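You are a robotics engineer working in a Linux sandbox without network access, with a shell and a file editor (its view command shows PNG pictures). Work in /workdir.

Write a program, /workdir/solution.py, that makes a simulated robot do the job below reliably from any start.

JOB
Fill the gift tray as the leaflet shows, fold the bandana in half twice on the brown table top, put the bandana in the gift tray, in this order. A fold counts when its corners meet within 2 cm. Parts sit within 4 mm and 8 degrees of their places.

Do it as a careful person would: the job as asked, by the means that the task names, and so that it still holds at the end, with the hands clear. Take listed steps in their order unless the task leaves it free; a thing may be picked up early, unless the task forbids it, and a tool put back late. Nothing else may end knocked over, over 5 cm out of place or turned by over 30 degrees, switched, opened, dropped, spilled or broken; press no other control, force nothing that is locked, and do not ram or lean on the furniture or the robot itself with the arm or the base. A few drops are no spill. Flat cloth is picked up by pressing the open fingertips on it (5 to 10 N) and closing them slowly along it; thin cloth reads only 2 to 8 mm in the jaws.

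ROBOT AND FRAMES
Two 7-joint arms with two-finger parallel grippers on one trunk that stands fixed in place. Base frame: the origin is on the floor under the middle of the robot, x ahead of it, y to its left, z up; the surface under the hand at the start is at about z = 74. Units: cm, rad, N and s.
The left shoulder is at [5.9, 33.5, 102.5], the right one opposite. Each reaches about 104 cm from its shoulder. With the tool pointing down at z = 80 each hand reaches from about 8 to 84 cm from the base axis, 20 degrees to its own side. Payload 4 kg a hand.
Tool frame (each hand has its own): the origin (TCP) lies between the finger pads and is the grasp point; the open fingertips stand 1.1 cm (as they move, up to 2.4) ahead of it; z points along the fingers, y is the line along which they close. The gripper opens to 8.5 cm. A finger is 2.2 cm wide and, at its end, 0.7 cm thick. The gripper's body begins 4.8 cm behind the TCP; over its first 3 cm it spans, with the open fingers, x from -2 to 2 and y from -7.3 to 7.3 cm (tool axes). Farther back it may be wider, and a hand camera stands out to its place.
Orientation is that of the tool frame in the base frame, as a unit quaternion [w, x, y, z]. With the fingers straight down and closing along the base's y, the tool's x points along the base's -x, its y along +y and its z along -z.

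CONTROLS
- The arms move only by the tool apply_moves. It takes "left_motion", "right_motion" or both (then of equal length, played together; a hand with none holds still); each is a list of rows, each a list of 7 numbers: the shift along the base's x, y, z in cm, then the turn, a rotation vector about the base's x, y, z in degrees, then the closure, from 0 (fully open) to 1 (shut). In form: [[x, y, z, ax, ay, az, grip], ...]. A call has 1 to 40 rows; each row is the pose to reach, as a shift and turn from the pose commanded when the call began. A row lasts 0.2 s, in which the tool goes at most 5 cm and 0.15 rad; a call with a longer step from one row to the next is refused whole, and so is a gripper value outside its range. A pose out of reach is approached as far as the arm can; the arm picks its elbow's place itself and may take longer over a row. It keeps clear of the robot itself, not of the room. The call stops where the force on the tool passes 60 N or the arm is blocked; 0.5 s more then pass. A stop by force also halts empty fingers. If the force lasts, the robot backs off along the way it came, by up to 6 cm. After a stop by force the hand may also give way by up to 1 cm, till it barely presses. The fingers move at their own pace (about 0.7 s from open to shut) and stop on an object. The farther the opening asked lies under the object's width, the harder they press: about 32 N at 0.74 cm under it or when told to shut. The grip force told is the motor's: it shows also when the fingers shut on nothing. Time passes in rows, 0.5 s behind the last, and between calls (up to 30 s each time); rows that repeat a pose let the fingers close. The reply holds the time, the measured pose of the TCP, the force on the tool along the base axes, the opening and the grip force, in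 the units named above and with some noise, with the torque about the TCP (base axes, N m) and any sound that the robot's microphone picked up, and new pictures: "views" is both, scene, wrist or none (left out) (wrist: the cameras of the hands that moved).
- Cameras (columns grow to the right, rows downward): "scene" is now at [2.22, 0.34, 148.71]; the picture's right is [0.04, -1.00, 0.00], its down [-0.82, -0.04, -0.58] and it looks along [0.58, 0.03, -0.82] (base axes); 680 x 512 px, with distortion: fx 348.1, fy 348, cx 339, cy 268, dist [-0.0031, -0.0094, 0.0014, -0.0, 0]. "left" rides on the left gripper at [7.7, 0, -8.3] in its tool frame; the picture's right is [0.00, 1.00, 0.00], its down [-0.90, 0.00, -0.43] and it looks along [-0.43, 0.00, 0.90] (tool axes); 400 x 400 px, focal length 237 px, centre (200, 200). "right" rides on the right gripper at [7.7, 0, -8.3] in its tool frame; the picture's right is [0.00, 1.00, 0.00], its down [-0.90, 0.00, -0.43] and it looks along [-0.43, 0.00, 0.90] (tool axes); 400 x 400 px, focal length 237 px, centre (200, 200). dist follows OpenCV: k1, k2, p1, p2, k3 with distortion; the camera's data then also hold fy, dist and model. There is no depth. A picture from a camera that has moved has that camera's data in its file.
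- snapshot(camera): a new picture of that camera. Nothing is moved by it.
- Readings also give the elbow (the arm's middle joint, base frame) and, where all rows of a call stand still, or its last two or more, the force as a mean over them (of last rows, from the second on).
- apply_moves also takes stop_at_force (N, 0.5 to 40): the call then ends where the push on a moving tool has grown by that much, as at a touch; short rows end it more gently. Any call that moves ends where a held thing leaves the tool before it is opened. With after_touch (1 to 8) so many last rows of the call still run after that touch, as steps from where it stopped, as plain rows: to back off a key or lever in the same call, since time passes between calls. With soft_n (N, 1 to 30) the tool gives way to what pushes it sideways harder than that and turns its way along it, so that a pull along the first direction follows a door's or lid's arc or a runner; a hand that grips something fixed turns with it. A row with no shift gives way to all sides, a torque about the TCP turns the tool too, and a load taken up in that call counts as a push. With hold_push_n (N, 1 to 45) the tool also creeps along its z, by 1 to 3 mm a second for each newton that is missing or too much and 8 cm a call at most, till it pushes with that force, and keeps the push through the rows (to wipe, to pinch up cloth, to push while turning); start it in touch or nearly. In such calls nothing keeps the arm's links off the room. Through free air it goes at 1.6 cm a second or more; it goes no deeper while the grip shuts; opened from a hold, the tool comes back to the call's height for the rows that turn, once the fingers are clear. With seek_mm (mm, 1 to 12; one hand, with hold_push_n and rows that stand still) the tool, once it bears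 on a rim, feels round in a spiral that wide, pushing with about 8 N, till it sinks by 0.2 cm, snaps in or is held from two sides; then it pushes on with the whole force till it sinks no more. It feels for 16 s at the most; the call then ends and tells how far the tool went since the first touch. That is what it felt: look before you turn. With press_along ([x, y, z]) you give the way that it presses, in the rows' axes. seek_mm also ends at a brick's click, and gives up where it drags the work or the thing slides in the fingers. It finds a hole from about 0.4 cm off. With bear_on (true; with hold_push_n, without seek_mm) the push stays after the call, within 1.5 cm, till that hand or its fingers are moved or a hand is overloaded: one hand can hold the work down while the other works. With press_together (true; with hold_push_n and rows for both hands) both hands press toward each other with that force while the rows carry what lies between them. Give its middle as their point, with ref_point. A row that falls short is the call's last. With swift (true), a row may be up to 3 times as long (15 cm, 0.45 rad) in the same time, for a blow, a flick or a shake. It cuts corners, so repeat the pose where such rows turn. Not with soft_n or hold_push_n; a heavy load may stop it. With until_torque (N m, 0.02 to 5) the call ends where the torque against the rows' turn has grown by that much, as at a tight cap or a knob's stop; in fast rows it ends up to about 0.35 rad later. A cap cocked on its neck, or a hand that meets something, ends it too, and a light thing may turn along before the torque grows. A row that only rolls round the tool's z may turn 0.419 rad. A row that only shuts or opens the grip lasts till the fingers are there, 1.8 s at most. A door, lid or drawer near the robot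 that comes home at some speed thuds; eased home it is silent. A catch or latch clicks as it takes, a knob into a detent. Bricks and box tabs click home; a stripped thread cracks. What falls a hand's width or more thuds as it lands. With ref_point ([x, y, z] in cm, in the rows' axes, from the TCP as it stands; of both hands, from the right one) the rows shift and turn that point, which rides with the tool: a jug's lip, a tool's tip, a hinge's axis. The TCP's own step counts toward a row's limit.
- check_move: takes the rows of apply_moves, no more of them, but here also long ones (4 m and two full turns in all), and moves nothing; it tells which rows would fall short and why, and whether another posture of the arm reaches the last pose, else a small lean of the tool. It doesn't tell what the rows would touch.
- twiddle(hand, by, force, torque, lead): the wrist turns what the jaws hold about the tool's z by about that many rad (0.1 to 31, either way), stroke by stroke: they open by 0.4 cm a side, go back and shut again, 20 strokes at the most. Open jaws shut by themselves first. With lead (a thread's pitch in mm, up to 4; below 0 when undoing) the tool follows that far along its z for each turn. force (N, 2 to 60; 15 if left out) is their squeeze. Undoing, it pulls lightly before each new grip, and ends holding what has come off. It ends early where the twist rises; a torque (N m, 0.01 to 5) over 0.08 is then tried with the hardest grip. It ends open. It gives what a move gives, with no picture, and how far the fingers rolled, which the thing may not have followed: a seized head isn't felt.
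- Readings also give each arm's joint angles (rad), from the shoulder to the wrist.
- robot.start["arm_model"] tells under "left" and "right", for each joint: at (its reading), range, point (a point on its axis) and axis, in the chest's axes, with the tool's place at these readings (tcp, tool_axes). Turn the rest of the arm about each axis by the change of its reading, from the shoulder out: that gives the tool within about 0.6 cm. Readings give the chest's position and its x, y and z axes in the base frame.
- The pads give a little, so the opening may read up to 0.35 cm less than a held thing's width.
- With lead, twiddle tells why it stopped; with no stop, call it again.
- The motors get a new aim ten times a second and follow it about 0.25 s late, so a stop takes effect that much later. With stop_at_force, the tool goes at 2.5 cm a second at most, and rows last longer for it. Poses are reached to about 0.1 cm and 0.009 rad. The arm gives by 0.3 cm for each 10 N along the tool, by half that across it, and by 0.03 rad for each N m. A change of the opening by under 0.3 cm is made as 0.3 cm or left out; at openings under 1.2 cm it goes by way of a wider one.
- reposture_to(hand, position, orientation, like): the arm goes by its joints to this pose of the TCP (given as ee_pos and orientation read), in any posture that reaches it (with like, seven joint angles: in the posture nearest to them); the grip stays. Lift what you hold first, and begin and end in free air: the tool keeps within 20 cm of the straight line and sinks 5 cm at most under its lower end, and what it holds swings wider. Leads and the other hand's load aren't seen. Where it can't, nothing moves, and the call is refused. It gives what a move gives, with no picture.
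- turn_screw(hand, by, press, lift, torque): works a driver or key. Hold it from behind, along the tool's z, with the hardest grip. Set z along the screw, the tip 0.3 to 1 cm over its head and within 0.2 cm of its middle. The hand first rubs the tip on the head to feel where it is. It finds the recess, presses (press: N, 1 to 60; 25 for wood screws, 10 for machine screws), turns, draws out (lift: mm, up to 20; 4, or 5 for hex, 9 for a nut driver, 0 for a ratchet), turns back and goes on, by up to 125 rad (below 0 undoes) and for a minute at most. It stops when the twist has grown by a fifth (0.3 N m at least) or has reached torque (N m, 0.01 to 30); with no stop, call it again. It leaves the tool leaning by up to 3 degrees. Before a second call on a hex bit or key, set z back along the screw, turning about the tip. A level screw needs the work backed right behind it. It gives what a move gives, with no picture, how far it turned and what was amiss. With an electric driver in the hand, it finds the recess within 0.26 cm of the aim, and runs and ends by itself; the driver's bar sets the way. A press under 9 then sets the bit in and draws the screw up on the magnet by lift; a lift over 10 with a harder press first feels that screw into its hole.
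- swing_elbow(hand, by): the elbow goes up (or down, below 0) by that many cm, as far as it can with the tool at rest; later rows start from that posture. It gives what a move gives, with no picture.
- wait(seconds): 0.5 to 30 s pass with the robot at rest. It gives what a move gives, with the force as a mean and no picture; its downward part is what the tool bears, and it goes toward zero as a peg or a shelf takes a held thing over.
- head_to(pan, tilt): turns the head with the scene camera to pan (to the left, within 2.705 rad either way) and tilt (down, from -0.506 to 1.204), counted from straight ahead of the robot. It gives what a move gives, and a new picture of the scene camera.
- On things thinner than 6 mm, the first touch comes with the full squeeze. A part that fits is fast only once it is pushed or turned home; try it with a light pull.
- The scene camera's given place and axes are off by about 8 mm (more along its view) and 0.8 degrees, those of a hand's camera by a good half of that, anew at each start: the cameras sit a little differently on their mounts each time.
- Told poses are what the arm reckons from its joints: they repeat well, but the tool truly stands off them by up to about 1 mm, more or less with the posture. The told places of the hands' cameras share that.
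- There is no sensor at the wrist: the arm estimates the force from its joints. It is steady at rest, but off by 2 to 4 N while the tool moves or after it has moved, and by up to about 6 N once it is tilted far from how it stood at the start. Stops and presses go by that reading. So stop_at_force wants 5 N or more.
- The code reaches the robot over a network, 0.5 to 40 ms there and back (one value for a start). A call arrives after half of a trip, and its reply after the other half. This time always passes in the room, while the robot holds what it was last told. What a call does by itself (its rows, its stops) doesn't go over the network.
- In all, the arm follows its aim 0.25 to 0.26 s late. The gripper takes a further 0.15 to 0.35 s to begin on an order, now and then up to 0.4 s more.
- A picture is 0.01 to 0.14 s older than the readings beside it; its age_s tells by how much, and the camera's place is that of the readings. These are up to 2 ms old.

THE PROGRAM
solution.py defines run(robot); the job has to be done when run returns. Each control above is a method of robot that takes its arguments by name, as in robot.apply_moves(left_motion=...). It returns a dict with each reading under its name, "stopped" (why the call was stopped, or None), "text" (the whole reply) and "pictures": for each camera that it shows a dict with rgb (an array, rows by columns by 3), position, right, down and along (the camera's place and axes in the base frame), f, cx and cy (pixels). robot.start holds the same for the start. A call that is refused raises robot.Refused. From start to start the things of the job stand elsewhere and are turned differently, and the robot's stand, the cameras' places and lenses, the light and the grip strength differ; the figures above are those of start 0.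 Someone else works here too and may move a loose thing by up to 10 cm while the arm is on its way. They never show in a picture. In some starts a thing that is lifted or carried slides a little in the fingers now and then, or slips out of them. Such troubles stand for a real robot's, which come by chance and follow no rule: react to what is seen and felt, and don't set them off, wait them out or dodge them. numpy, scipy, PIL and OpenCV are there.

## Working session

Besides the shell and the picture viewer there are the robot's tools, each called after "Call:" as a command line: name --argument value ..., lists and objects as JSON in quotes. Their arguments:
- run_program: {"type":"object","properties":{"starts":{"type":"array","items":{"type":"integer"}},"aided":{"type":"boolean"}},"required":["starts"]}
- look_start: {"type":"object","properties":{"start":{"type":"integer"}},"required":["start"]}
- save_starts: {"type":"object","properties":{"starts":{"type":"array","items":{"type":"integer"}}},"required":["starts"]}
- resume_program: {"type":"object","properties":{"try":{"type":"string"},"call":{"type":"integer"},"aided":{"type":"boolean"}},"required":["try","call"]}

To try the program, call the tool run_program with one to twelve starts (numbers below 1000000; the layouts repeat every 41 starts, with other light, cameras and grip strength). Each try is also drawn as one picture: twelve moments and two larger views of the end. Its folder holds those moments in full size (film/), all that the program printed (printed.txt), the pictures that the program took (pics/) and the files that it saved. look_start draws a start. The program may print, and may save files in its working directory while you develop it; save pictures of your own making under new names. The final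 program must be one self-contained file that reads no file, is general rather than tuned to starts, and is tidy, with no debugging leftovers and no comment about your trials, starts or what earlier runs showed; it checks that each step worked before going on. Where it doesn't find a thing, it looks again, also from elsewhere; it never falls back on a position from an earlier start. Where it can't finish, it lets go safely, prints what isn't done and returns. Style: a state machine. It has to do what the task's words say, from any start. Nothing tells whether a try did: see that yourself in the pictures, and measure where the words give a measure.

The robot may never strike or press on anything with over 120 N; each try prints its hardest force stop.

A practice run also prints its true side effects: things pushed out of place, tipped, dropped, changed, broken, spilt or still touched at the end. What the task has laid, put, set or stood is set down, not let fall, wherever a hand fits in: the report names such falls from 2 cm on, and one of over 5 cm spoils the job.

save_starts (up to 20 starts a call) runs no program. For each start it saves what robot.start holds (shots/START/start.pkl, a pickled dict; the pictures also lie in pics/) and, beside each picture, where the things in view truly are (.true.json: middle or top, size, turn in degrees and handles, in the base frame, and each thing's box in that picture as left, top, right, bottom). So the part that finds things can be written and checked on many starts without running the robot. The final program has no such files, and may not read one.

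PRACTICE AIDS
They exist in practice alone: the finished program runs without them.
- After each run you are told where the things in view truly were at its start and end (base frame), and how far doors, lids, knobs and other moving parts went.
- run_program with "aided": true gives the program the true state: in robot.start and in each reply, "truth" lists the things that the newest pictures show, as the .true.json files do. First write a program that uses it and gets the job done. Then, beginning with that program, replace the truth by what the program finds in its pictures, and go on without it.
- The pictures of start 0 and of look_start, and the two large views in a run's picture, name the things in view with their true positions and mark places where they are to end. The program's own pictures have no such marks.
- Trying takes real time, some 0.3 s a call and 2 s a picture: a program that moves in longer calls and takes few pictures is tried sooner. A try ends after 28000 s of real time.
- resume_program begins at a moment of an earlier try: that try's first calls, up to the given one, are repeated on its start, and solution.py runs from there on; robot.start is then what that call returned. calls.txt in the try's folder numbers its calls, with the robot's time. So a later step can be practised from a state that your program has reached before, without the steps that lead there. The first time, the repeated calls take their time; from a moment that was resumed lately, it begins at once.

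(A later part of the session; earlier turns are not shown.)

```bash
cd /workdir; ls; wc -l src/*.py dev/*.py; cat src/h_job.py
```

```text
__pycache__
dev
pics
runs
shots
solution.py
src
start0
tmp
   166 src/a_geom.py
    62 src/b_things.py
   314 src/c_vision.py
   195 src/d_motion.py
   275 src/e_scene.py
   411 src/f_parts.py
   416 src/g_cloth.py
   171 src/h_job.py
    33 dev/base0.py
    66 dev/base1.py
    79 dev/base2.py
   197 dev/c_lib.py
    93 dev/cl1.py
    55 dev/colstat.py
   107 dev/e_cloth.py
    28 dev/e_parts.py
     4 dev/e_survey.py
     9 dev/ed.py
    23 dev/kin0.py
    72 dev/meas.py
    14 dev/mont.py
     8 dev/off.py
    16 dev/ov.py
    23 dev/replay.py
     8 dev/show.py
    14 dev/slides.py
    10 dev/snaps.py
     9 dev/state.py
     7 dev/truth.py
    19 dev/vz.py
    73 dev/wrap.py
  2977 total


# ---------------------------------------------------------------- the job

MOST_ATTEMPTS = 7                                   # at one state, for one part or fold


class Job:
    """The state machine. Each state does one step, checks it, and gives the state to go on with."""

    def __init__(self, robot):
        self.body = Body(robot)
        self.scene = Scene(self.body)
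        self.handler = Handler(self.body, self.scene)
        self.folder = self.part = self.outline = None
        self.stowed, self.visits, self.attempt = False, collections.Counter(), 0

    def run(self):
        state = self.survey
        while state:
            key = state.__name__, self.part, self.folder and self.folder.folds
            self.attempt = self.visits[key]
            self.visits[key] += 1
            print('STATE', key[0], self.part and self.part.name, self.attempt)  #D
            try:
                state = state() if self.attempt < MOST_ATTEMPTS else self.give_up()
            except Exception as trouble:            # a step that failed, a refused call or a picture that makes no sense
                print(f'{key[0]}: {trouble}')
                print('!', key[0], self.part and self.part.name, str(trouble)[:90]); traceback.print_exc(file=sys.stdout)  #D
                state = self.recover if self.attempt < MOST_ATTEMPTS else None

    def waiting(self):
        """The parts that are not in their seats yet, in the leaflet's order."""
        return [self.scene.things[name] for name in PARTS if self.scene.things[name] not in self.scene.hosts]

    # ---- filling the tray

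    def survey(self):
        self.scene.survey(self.attempt)
        self.folder = Folder(self.body, self.scene)
        return self.find_parts

    def find_parts(self):
        for thing in self.waiting():
            if thing not in self.scene.placed:
                self.scene.locate(thing)
        return self.fetch_tray

    def fetch_tray(self):
        shift = self.handler.tray_shift() if self.waiting() else None
        if shift is not None:
            print('! shift', shift)  #D
            self.handler.slide_tray(shift)
            self.scene.track_tray()
        return self.next_part

    def next_part(self):
        self.part = next(iter(self.waiting()), None)
        return self.take_part if self.part else self.check_tray

    def take_part(self):
        """Grips the part so that it can be seated, or failing that so that it can be stood in a better place."""
        handler, thing = self.handler, self.part
        if thing not in self.scene.placed:
            self.scene.locate(thing)
        plan = handler.devise(thing, handler.seat_goals(thing))
        if plan:
            plan.final = True
        plan = plan or handler.devise(thing, handler.free_goals(thing))
        if plan is None:
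            raise Trouble(f'there is no way to grip the {thing.name}')
        if not handler.take(plan):
            return self.take_part
        return self.seat_part if plan.final else self.set_part_down

    def seat_part(self):
        return self.check_part if self.handler.seat() else self.set_part_down

    def set_part_down(self):
        self.handler.set_down()
        return self.take_part

    def check_part(self):
        scene, thing = self.scene, self.part
        if not self.handler.sits(thing, self.handler.looks_at(thing)):
            print('! not seated', thing.name)  #D
            scene.forget(thing, scene.placed[thing].p)
        return self.next_part

    def check_tray(self):
        """All parts have to show in their seats still, but for the ring that lies under the other."""
        view = self.scene.track_tray()
        for thing in [self.scene.things[name] for name in PARTS if name != 'gold ring']:
            if not self.handler.sits(thing, itertools.chain([view], self.handler.looks_at(thing))):
                print(f'the {thing.name} does not show in its seat')
                print('! unsure', thing.name)  #D
        return self.check_bandana

    # ---- the bandana

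    def check_bandana(self):
        """Tells from a picture how far the bandana has got."""
        folder = self.folder
        self.outline = folder.outline()
        folds = self.outline.folds()
        probe('seen%s' % folds, folder.leading)  #D
        if folds == 2 and folder.overhang(self.outline) < 4 or self.stowed:
            return self.smooth_bandana
        if folds is None or folds > folder.folds:
            print('the bandana does not lie neatly')
            print('! untidy', np.sort(norm(np.roll(self.outline.corners, -1, 0) - self.outline.corners, axis=1)))  #D
            folds = folder.folds
        folder.folds = folds
        return (self.fold_once, self.fold_again, self.stow_bandana)[folds]

    def fold_once(self):
        self.folder.first_fold(self.outline, self.attempt)
        return self.check_bandana

    def fold_again(self):
        self.folder.second_fold(self.outline, self.attempt)
        return self.check_bandana

    def stow_bandana(self):
        self.stowed = self.folder.stow(self.outline)
        return self.check_bandana

    def smooth_bandana(self):
        if self.attempt and self.folder.overhang(self.outline) < 0:
            return self.finish
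        self.folder.smooth(self.outline)
        return self.check_bandana

    # ---- ending, and getting over a step that failed

    def finish(self):
        self.scene.park('right')
        print('the tray is filled, and the folded bandana lies in it')

    def free_hands(self):
        body, handler = self.body, self.handler
        if handler.grip is not None and body.holds('right'):
            self.scene.track_tray()
            handler.set_down()
        elif handler.grip is not None:
            self.scene.forget(handler.plan.thing, body.tool('right').p)
            handler.let_go(WIDE_OPEN / 2)
        elif self.folder:
            self.folder.put_down()
        self.scene.park(*HANDS)

    def recover(self):
        self.free_hands()
        if self.folder is None:
            return self.survey
        self.scene.track_tray()
        return self.find_parts if self.waiting() else self.check_bandana

    def give_up(self):
        left = [f'seating the {thing.name}' for thing in self.waiting()]
        left += ['the first fold', 'the second fold'][self.folder.folds if self.folder else 0:] + ['laying the bandana in its bed']
        print('not done: ' + ', '.join(left))
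        print('! GAVE UP', left[0])  #D
        if self.body.holds('right') or self.body.holds('left'):
            self.body.go({hand: [self.body.stance(hand).but(z=TABLE + 2.5)] for hand in HANDS if self.body.holds(hand)}, step=.5, stop_at_force=6)
        self.body.go({hand: [self.body.stance(hand).but(opening=min(self.body.width(hand) + 2, WIDE_OPEN))] for hand in HANDS})
        self.scene.park(*HANDS)


def run(robot):
    Job(robot).run()
```

```bash
cd /workdir; cat src/g_cloth.py
```

```text
# ---------------------------------------------------------------- handling the bandana

class Outline:
    """The bandana as one picture shows it lying at about the level z: its border, its four corners and its area."""

    def __init__(self, view, z):
        self.view, self.z = view, z
        borders = cv2.findContours(view.cloth().astype(np.uint8), cv2.RETR_EXTERNAL, cv2.CHAIN_APPROX_NONE)[0]
        pixels = max(borders, key=cv2.contourArea, default=np.zeros((1, 1, 2), int))[:, 0]
        self.border = view.ground(pixels, z)
        flat = self.border[:, :2].astype(np.float32)
        self.area, self.corners = cv2.contourArea(flat), at_level(cv2.boxPoints(cv2.minAreaRect(flat)), z)
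        hidden = view.cover({})[pixels[:, 1], pixels[:, 0]] | ~view.inside(pixels, 2)
        self.whole = self.area > 60 and hidden.mean() < .02
        for band in (2, 1) if self.whole else ():
            self.corners = np.array([self.corner(*np.roll(self.corners, -k, 0)[[0, 1, 3]], band) for k in range(4)])
        self.middle = self.corners.mean(0)

    def corner(self, point, one, other, band):
        """Where the two stretches of the border cross that run from about this point toward its two neighbours."""
        lines = []
        for end in (one, other):
            along, aside, _ = frame(*point, heading(end - point)).inv(self.border).T
            near = (along > 1) & (along < .45 * norm(end - point)) & (np.abs(aside) < band)
            if near.sum() < 8:
                return point
            dx, dy, x, y = cv2.fitLine(self.border[near, :2].astype(np.float32), cv2.DIST_L1, 0, .01, .01).ravel()
            lines.append((-dy, dx, dx * y - dy * x))
        return at_height(np.linalg.lstsq(np.array(lines)[:, :2], np.array(lines)[:, 2], rcond=None)[0], self.z)

    def halving(self, toward):
        """The frame of the middle line that runs across this heading, and the size along and across that heading."""
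        sides = np.roll(self.corners, -1, 0) - self.corners
        a, b, c, d = np.roll(self.corners, -np.argmax(sides @ towards(toward)), 0)
        across = (c + d - a - b) / 2
        return frame(*self.middle[:2], TABLE, nearest_turn(heading(across) + 90, toward, 180)), vec(norm(b + c - a - d) / 2, norm(across))

    def folds(self):
        """How often the bandana is folded in half, by the lengths of its sides; None if they fit no neat fold."""
        sides = np.sort(norm(np.roll(self.corners, -1, 0) - self.corners, axis=1))
        print('  sides', sides, self.area)  #D
        for count, halves, (under, over) in ((0, (2, 2, 2, 2), (5, 2)), (1, (1, 1, 2, 2), (2.2, 1.5)), (2, (1, 1, 1, 1), (2.2, 1.5))):
            excess = sides - np.multiply(halves, CLOTH_SIDE / 2)
            if -under < excess.min() and excess.max() < over:
                return count
        return None

    def dots(self):
        """The middles of the pattern's white dots."""
        view = self.view
        _, _, blobs, middles = cv2.connectedComponentsWithStats((view.cloth() & ~view.colour['teal']).astype(np.uint8))
        points = view.ground(middles, self.z)
        across, down = (norm(view.ground(middles + step, self.z) - points, axis=1) for step in np.eye(2))
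        area = blobs[:, cv2.CC_STAT_AREA] * across * down
        return points[(area > .55) & (area < 2) & (blobs[:, cv2.CC_STAT_AREA] > .55 * blobs[:, 2:4].max(1) ** 2)]

    def middle_line(self, toward, span):
        """As halving, but through the cloth's own middle at two places span apart, which the dots tell whatever its wrinkles.

        Also tells how much slack lies between these places."""
        line, size = self.halving(toward)
        dots = line.inv(self.dots())[:, :2]
        offsets, strays = dots - DOT_PITCH * np.round(dots / DOT_PITCH), []
        for place in (-span / 2, span / 2):
            weights = np.exp(-(norm(dots - (0, place), axis=1) / 8) ** 2) * (np.abs(offsets[:, 0]) < 1.1)
            if (weights > .25).sum() < 4:
                raise Trouble('the pattern of the bandana is not to be made out')
            strays.append(np.polyfit(dots[:, 1] - place, offsets, 1, w=weights)[1])
        (shift, _), (skew, slack) = np.mean(strays, 0), strays[0] - strays[1]
        print('  dots', len(dots), np.array(strays).ravel(), size)  #D
        return line @ frame(shift, 0, 0, np.degrees(skew / span)), size[1], slack

    def unmoved_in(self, view):
        """Whether a later picture shows the pattern in the same place."""
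        points = self.middle + np.array(list(itertools.product(*[np.arange(-22, 22, .4)] * 2, [0])))
        points = points[view.sees(points, {}) & self.view.sees(points, {}) & (norm(points - view.eye.p, axis=1) < 26)]
        then, now = (v.sample(v.project(points)[None], v.colour['teal'].astype(np.float32))[0] for v in (self.view, view))
        print('  unmoved', len(points), np.corrcoef(then, now)[0, 1], np.abs(then - now).mean())  #D
        return np.corrcoef(then, now)[0, 1] > .6


def mirror_axis(view, line):
    """By how many degrees the pattern's axis of symmetry is turned from a frame's y axis, and how well its halves agree."""
    white = cv2.GaussianBlur((view.cloth() & ~view.colour['teal'] & ~view.colour['black']).astype(np.float32), (0, 0), 3)
    grid, hidden = np.array(list(itertools.product(np.arange(3, 10, .2), np.arange(-12, 12, .2), [0]))), view.cover({}).astype(np.float32)

    def agreement(guess):
        pixels = np.array([view.project((line @ frame(guess[1], 0, 0, guess[0]))(grid * (side, 1, 1))) for side in (1, -1)])
        return np.corrcoef(view.sample(pixels, white)[:, (view.inside(pixels) & (view.sample(pixels, hidden) < .1)).all(0)])[0, 1]

    best = vec(0, 0)
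    for step in (2, .5, .125):
        best = max((best + step * vec(i, j / 8) for i in range(-5, 6) for j in range(-4, 5)), key=agreement)
    print('  mirror', best, agreement(best))  #D
    return best[0], agreement(best)


class Crease:
    """A fold line in the fingers, and the way that it is to take.

    hands tells for each hand its place along the line, its lean along it and the side that it faces. A waypoint is
    the x, y and z of the fingertips' middle, the heading in which the line leads, and how far the fingers tilt back."""

    def __init__(self, body, hands, opening, take, lift, lay):
        self.body, self.hands, self.opening = body, hands, opening
        self.take, self.lift, self.lay = vec(*take), np.array(lift, float), np.array(lay, float)

    def only(self, hand):
        return Crease(self.body, {hand: self.hands[hand]}, self.opening, self.take, self.lift, self.lay)

    def spread(self, by):
        self.hands = {hand: (place + np.sign(place) * by / 2, lean, side) for hand, (place, lean, side) in self.hands.items()}

    def swing(self, hand, angle):
        """Turns the line where it is taken about one hand's place."""
        place = self.hands[hand][0]
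        self.take = vec(*(frame(*self.take[:4]) @ frame(0, place, 0, angle))((0, -place, 0)), self.take[3] + angle, 0)

    def tool(self, hand, waypoint, opening):
        place, lean, side = self.hands[hand]
        line = frame(*waypoint[:4]).shifted(1.1 * abs(np.sin(np.radians(lean))) * UP)
        axes = line.R @ turn((0, waypoint[4], 0)) @ turn((lean, 0, 0)) @ turn((0, 0, 90 * side)) @ FINGERS_DOWN
        return Frame(line((0, place, 0)) - axes[:, 2] * tip_reach(opening), axes)

    def ways(self, waypoints, opening=0., step=None):
        """Each hand's stances at the waypoints, or at every step between them."""
        if step:
            counts = [int(max(norm((b - a)[:3]) / step, np.abs((b - a)[3:]).max() / 5)) + 2 for a, b in zip(waypoints, waypoints[1:])]
            waypoints = np.vstack([np.linspace(a, b, n)[1:] for a, b, n in zip(waypoints, waypoints[1:], counts)])
        ways = {}
        for hand in self.hands:
            yaw = self.body.arms[hand].stance(self.tool(hand, self.take, 0), 0).yaw - self.take[3]
            ways[hand] = [Stance.of(self.tool(hand, waypoint, opening), yaw + waypoint[3], opening) for waypoint in waypoints]
        return ways

    def strain(self):
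        """How awkward the way is for the arms; without end where one can't reach or would come too near the trunk."""
        cost = 0
        for hand, waypoint in itertools.product(self.hands, [self.take, self.lift[-1], *self.lay]):
            arm, tool = self.body.arms[hand], self.tool(hand, waypoint, 0)
            span, twist = arm.span(tool), self.ways([waypoint])[hand][0].yaw - arm.bearing(tool.p) - 180
            if not ARM_SPAN[0] + 3 < span < ARM_SPAN[1] or norm(tool((0, 0, -WRIST_TO_TCP))[:2]) < 27 or abs(twist) > 170:
                return np.inf
            cost += (max(span - 64, 40 - span, 0) / 8) ** 2 + (twist / 170) ** 4 + (self.hands[hand][1] / 40) ** 2
        return cost


def draping(end, length, tilts, drag, brush=8.):
    """The waypoints by which a hanging length of cloth brushes the table, so that it trails, is laid and is drawn taut."""
    run = length - 1.7 + drag
    steps = ((run + brush, length + 1.8, tilts[0]), (run, length - 1.2, tilts[0]), (drag, 1, tilts[1]), (0, 1, tilts[1]))
    return [(*(end[:2] - back * towards(end[2])[:2]), TABLE + height, end[2], tilt) for back, height, tilt in steps[:3 + bool(drag)]]


class Folder:
    """Folds the bandana by lifting its middle line and laying it down trailing, and carries it by its last crease."""

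    def __init__(self, body, scene):
        self.body, self.scene = body, scene
        self.place, self.leading, self.folds = scene.cloth_middle, 180., 0   # leading: the heading of its last crease

    def outline(self):
        """Looks at the bandana from above, from place after place until one picture shows all of it."""
        for further, spin in ((0, 0), (5, 0), (10, 30), (16, -90), (24, 90)):
            yaw = nearest_turn(self.leading - self.body.arms['right'].bearing(self.place), 180, 180 if self.folds == 1 else 90)
            view = self.scene.look(at_height(self.place, TABLE), (44, 24, 24)[self.folds] + further, yaw + spin)
            outline = Outline(view, self.scene.floor(self.place[None]).item() + (.12, .4, .6)[self.folds])
            print('  outline', outline.whole, round(outline.area), outline.corners[:, :2].ravel())  #D
            if outline.area > 60:
                self.place = outline.middle
            if outline.whole:
                return outline
        raise Trouble('the bandana is not to be seen whole')

    def free_ends(self, ideal, headings, run, width):
        """Places and headings (x, y, heading) to which the cloth can be laid over bare table, the best first."""
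        scene, ends = self.scene, []
        swept = np.array([(x, y, 1) for x in np.linspace(-run, 4, 7) for y in np.linspace(-width / 2, width / 2, 7)])
        for x, y, toward in itertools.product(range(36, 76, 3), range(-24, 33, 4), headings):
            points = frame(x, y, TABLE, toward)(swept)
            if scene.on_table(points[[0, 6, -7, -1]]) and scene.clearance(points) > 2.9:
                ends.append(vec(x, y, toward))
        return sorted(ends, key=ideal)

    def clears(self, crease, length, width, *ignored):
        """Whether the hands, and the cloth while it hangs from them, keep off the things all along the way."""
        fingers = np.vstack(hand_points(2))
        way = np.vstack([np.linspace(a, b, 4) for a, b in zip([crease.lift[-1], *crease.lay], crease.lay)])
        hanging = np.array([(x, y, z) for x in (-2, 2) for y in np.linspace(-width / 2, width / 2, 7) for z in (-length - 1, -length / 2)])
        return (all(self.scene.clearance(crease.tool(hand, waypoint, 0)(fingers), *ignored) > .6 for hand in crease.hands for waypoint in way)
                and all(self.scene.clearance(frame(*waypoint[:4])(hanging)) > .5 for waypoint in way[:4]))

    def approach(self, crease):
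        """The ways by which the hands, one after the other, come beside their places, and then together over them."""
        ways = {hand: [self.body.stance(hand)] for hand in crease.hands}
        over = crease.ways([crease.take + (0, 0, 5, 0, 0)], crease.opening)
        for hand in sorted(crease.hands, reverse=True):
            aside = over[hand][0].but(by=(-2, 8 if hand == 'left' else -8, 3))
            for stance in self.scene.way(ways[hand][0], aside):
                for other, way in ways.items():
                    way.append(stance if other == hand else way[-1])
        return {hand: way[1:] + over[hand] for hand, way in ways.items()}

    def easiest(self, creases, length, width, *ignored):
        """Of the creases, each with a cost, the best that the arms can carry through; None if there is none."""
        ranked = sorted(((cost + crease.strain(), crease) for cost, crease in creases), key=lambda entry: entry[0])
        for cost, crease in ranked[:80]:
            if cost < np.inf and self.clears(crease, length, width, *ignored):
                onward = crease.ways(np.vstack([crease.take, crease.lift, crease.lay]))
                ways = {hand: way + onward[hand] for hand, way in self.approach(crease).items()}
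                if self.body.can_go_together(ways):
                    print('! crease', round(cost, 1), *[np.array(v) for v in crease.hands.values()], crease.take[[0, 1, 3]], crease.lay[-1][[0, 1, 3]])  #D
                    return crease
        return None

    def carry(self, crease, waypoints, step, opening=0., rest=0):
        stopped = self.body.go(crease.ways(waypoints, opening, step), rest=rest)
        if stopped:
            raise Trouble(f'the bandana could not be carried on: {stopped}')

    def hover(self, crease, outline):
        """Brings the open hands over the line. False if the bandana has been moved meanwhile."""
        stopped = self.body.go(self.approach(crease))
        if stopped:
            raise Trouble(f'the hands did not get to the bandana: {stopped}')
        return outline.unmoved_in(self.body.view('right'))

    def pinch(self, crease, pushes, closing=None):
        """Presses the open fingertips on the cloth and shuts them slowly, along the waypoints closing if there are any."""
        body, rows = self.body, {}
        closing = closing or [crease.take] * P['n']
        body.go(crease.ways([closing[0] + (0, 0, .8, 0, 0)], crease.opening), step=2)
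        moved()  #D
        for hand, push in pushes.items():
            way = [crease.ways([waypoint], opening)[hand][0] for waypoint, opening in zip(closing, np.linspace(crease.opening, 0, len(closing)))]
            pressing = [body.arms[hand].braced(stance, push) for stance in way]
            before = P['lag'] * (hand == 'right')  #D
            after = P['lag'] - before  #D
            rows[hand] = ([pressing[0].but(by=.03 * push * UP)] + pressing[:1] * (2 + before) + pressing + pressing[-1:] * (1 + after)
                          + [way[-1].but(by=.3 * UP)] * 2)
        body.send(rows, {})
        moved(crease)  #D

    def holds(self, crease, least, most=9.):
        return all(least < self.body.width(hand) < most for hand in crease.hands)

    def let_go(self, crease, waypoint, opening, onward=0.):
        """Opens the fingers, and draws them off the crease the way that they lean."""
        tilt = np.radians(waypoint[4])
        lifted = waypoint + (0, 0, opening / 2 * abs(np.sin(tilt)), 0, 0)
        off = lifted + np.r_[(4 * np.sin(tilt) + onward) * towards(waypoint[3])[:2], 4 * np.cos(tilt), 0, 0]
        self.body.go(crease.ways([lifted], opening))
        self.body.go(crease.ways([off, off + (0, 0, 8, 0, -waypoint[4])], opening), step=2.5)

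    def lift_and_lay(self, crease, least):
        """Lifts what the fingers have pinched and lays it down. False if it wasn't held, and has been left as it was."""
        low = crease.take + (crease.lift[0] - crease.take) * 3.5 / (crease.lift[0] - crease.take)[2]
        self.carry(crease, [crease.take, low], 1.5, rest=1)
        print('  low', [self.body.width(hand) for hand in crease.hands])  #D
        if not self.holds(crease, least):
            self.carry(crease, [low, crease.take + (0, 0, .7, 0, 0)], 1.5)
            return False
        self.carry(crease, [low, *crease.lift, crease.lay[0]], 2, rest=3)
        probe('hang', crease.lay[0][3])  #D
        self.carry(crease, crease.lay, 1.5)
        probe('laid', crease.lay[-1][3])  #D
        return True

    def finish(self, crease, held, least):
        """Lays the fold if it is held, lets go and takes the left hand away. Tells whether the fold was laid."""
        laid = held and self.lift_and_lay(crease, least)
        self.let_go(crease, crease.lay[-1] if laid else crease.take + (0, 0, .7, 0, 0), 2.4)
        self.scene.park('left')
        if laid:
            self.leading, self.folds = crease.lay[-1][3], self.folds + 1
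            self.place = at_height(crease.lay[-1], TABLE) - 6 * towards(self.leading)
        return laid

    def draw_nearer(self, line, width):
        """The left hand presses on the bandana's right side and draws it toward the right hand."""
        start, shift = vec(*line((0, width / 2 - 4, .1)), heading(line.R[:, 0]), 0), np.r_[9 * line.R[:, 1], 0, 0]
        creases = [(0, Crease(self.body, {'left': (0, lean, side)}, 7, start, [start + (0, 0, 5, 0, 0)], [start + shift + (0, 0, 2, 0, 0)]))
                   for lean in (0, 15, 30) for side in (1, -1)]
        crease = self.easiest(creases, 0, 0)
        if crease is None:
            raise Trouble('the bandana is out of reach')
        rows = crease.ways([start + (0, 0, .6, 0, 0) + shift * t for t in np.clip(np.linspace(-.3, 1, 14), 0, 1)], crease.opening)
        self.scene.travel('left', rows['left'][0].but(by=2 * UP))
        self.body.move('left', rows['left'][0])
        self.body.send(rows, {'hold_push_n': 5, 'press_along': [0, 0, -1]})
        self.place = self.place + shift[:3]

    def first_fold(self, outline, attempt):
        """Both hands take the middle line near its ends, and lay the bandana toward the robot."""
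        line, width, slack = outline.middle_line(180, 8 * DOT_PITCH)
        place = 4 * DOT_PITCH - slack / 2
        opening = P['w1'] + attempt / 2
        take, length, creases = vec(*line((P['d1'], 0, .1)), heading(line.R[:, 0]) % 360, 0), (CLOTH_SIDE - opening) / 2, []

        def ideal(end):
            return (norm(end[:2] - (48, 4)) / 12) ** 2 + ((end[2] - 180) / 20) ** 2

        for end, tilt, left, right in itertools.product(self.free_ends(ideal, (165, 180, 195), 24, 35)[:12], (15, 30), (0, 15), (0, -15, -30)):
            hands = {'left': (-place, left, 1), 'right': (place, right, -1)}
            lay = draping(end, length, (tilt, P['t1']), P['g1'])
            creases.append((ideal(end), Crease(self.body, hands, opening, take, [(*take[:2], lay[0][2], take[3], tilt)], lay)))
        crease = self.easiest(creases, length, width)
        if crease is None:
            self.draw_nearer(line, width)
        if crease is None or not self.hover(crease, outline):
            self.scene.park('left')
            return False
        self.pinch(crease, {'left': 8, 'right': 8})
        crease.spread(slack + P['s1'])
        return self.finish(crease, self.holds(crease, .12), .12)

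    def second_fold(self, outline, attempt):
        """The hands stand one behind the other on the middle line and take both layers."""
        opening, creases = min(P['w2'] + attempt / 2, 8), []
        length = (CLOTH_SIDE - opening) / 2 + P['l2']

        def ideal(end):
            return (norm(end[:2] - 12 * towards(end[2])[:2] - (53, 17)) / 8) ** 2

        for toward in P['hs']:
            line, width, _ = outline.middle_line(self.leading + toward, 9)
            take = vec(*line((P['d2'], 0, .2)), heading(line.R[:, 0]) % 360 + P['k2'], 0)
            ends = self.free_ends(ideal, take[3] + np.array(P['turns']), 24, 20)[:20]
            for end, tilt, side, (left, right) in itertools.product(ends, P['tilts'], P['sides'], P['ls']):
                place, other = side * (width / 2 - P['a2']), side * (width / 2 - P['b2'])
                hands = {'left': (-place, side * left, side), 'right': (other, -side * right, -side)}
                lay = draping(end, length, (tilt, P['t2']), P['g2'])
                creases.append((ideal(end), Crease(self.body, hands, opening, take, [(*take[:2], lay[0][2], take[3], 0)], lay)))
        crease = self.easiest(creases, length, width)
        if crease is None:
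            raise Trouble('there is no room for the second fold')
        if not self.hover(crease, outline):
            self.scene.park('left')
            return False
        if P['seq']:
            self.pinch(crease.only('left'), {'left': P['p2']['left']})
            crease.swing('left', P['sw'] * mirror_axis(self.body.view('left'), frame(*crease.take[:4]).shifted(.2 * UP))[0])
            crease.opening = P['wr']
            self.pinch(crease.only('right'), {'right': P['p2']['right']})
        else:
            self.pinch(crease, P['p2'])
        print('! mirror %.1f %.2f' % mirror_axis(self.body.view('left'), frame(*crease.take[:4]).shifted(.2 * UP)))  #D
        crease.spread(P['s2'])
        return self.finish(crease, self.holds(crease, .26, .7), .26)

    def stow(self, outline):
        """One finger pins the folded bandana while the other gathers its crease; it is drawn in over a wall of the tray."""
        tray = self.scene.placed[self.scene.tray]
        line, (size, width) = outline.halving(self.leading)
        held, opening, creases = P['in3'], P['in3'] + 1.2, []
        length = size - held
        closing = [vec(*line((size / 2 - held + w / 2, 0, .3)), heading(line.R[:, 0]), np.degrees(np.arcsin(min(.35 / (w + .35), .35))))
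                   for w in np.linspace(opening, 0, 8)]
        for entry, winding, tilt, lean, side in itertools.product((0, 90, 180), (0, 360, -360), (0, 20, -20, 35), (0, 15, -15, 30, -30), (1, -1)):
            take = closing[-1]
            bed = tray @ frame(0, BED_Y, TRAY_WALL, entry)
            toward = nearest_turn(heading(bed.R[:, 0]), take[3]) + winding
            lift = [(*line((size / 2 - held - length * (1 - np.cos(a)), 0, .3 + (length + 1.5) * np.sin(a))), take[3], take[4]) for a in np.radians((25, 50, 70, 90))]
            lift.append((*lift[-1][:2], TABLE + length + 10, take[3], tilt))
            end = length - size / 2 + .5
            lay = [(*bed((x, 0, z)), toward, t) for x, z, t in ((-15, length + 9, tilt), (-15, length + 1, tilt), (-7, length, tilt),
                                                               (end - 4, 4, P['t3']), (end, 1, P['t3']))]
            creases.append((abs(tilt) / 30, Crease(self.body, {'right': (0, lean, side)}, opening, take, lift, lay)))
        crease = self.easiest(creases, length, width)
        if crease is None:
            raise Trouble('there is no way into the tray')
        if not self.hover(crease, outline):
            return False
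        self.pinch(crease, {'right': P['p3']}, closing)
        laid = self.holds(crease, .33) and self.lift_and_lay(crease, .26)
        self.let_go(crease, crease.lay[-1] if laid else crease.take + (0, 0, .7, 0, 0), 2.6, 2)
        if laid:
            self.place, self.leading = tray((0, BED_Y, 0)), crease.lay[-1][3]
        return laid

    def overhang(self, outline):
        """How far the bandana reaches beyond its bed in the tray; below zero if it lies within."""
        bed = self.scene.placed[self.scene.tray] @ frame(0, BED_Y)
        return (np.abs(bed.inv(outline.border)[:, :2]) - (TRAY_SIZE[0] / 2 - TRAY_WALL, TRAY_SIZE[1] / 2 - TRAY_WALL + BED_Y)).max()

    def press(self, point, shift=np.zeros(3)):
        """Presses lightly on the bandana with the shut fingers, and slides it by shift."""
        arm, now = self.body.arms['right'], self.body.stance('right')
        yaws = [arm.bearing(point) + yaw for yaw in (180, 135, 225, 90, 270)]
        for lean, yaw in itertools.product((0, 15, 30), sorted(yaws, key=lambda yaw: abs(yaw - now.yaw))):
            down = Stance.by_tips(at_height(point, TABLE + TRAY_WALL + .55), yaw, lean * level(point - arm.shoulder), 0)
            over, way = down.but(by=6 * UP), [down, down.but(by=shift), down.but(by=shift + 6 * UP)]
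            if (all(self.scene.clearance(stance.tool(np.vstack(hand_points(0)))) > .3 for stance in way)
                    and self.body.can_go('right', self.scene.way(now, over) + way)):
                self.scene.travel('right', over, CRUISE - 4)
                self.body.move('right', *way, step=1)
                return

    def smooth(self, outline):
        """Pats the crease down that was gripped, and slides the bandana to the middle of its bed."""
        line, (size, width) = outline.halving(self.leading)
        shift = at_height(self.scene.placed[self.scene.tray]((0, BED_Y, 0)) - outline.middle, 0)
        self.press(line((size / 2 - 2, 0, 0)))
        self.press(line((size / 2 - 2.5, 2.5 - width / 2, 0)))
        if norm(shift) > 1:
            self.press(outline.middle + 4 * unit(shift), shift)

    def put_down(self):
        """Lowers whatever the hands hold of the bandana, and lets go."""
        holding = [hand for hand in HANDS if self.body.asked[hand] == 0 and self.body.width(hand) > .12]
        if holding:
            self.body.go({hand: [self.body.stance(hand).but(z=TABLE + 3.5)] for hand in holding}, step=.5, stop_at_force=8)
            self.place = self.body.tool(holding[0]).p
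        self.body.go({hand: [self.body.stance(hand).but(opening=2.4)] for hand in HANDS})
```

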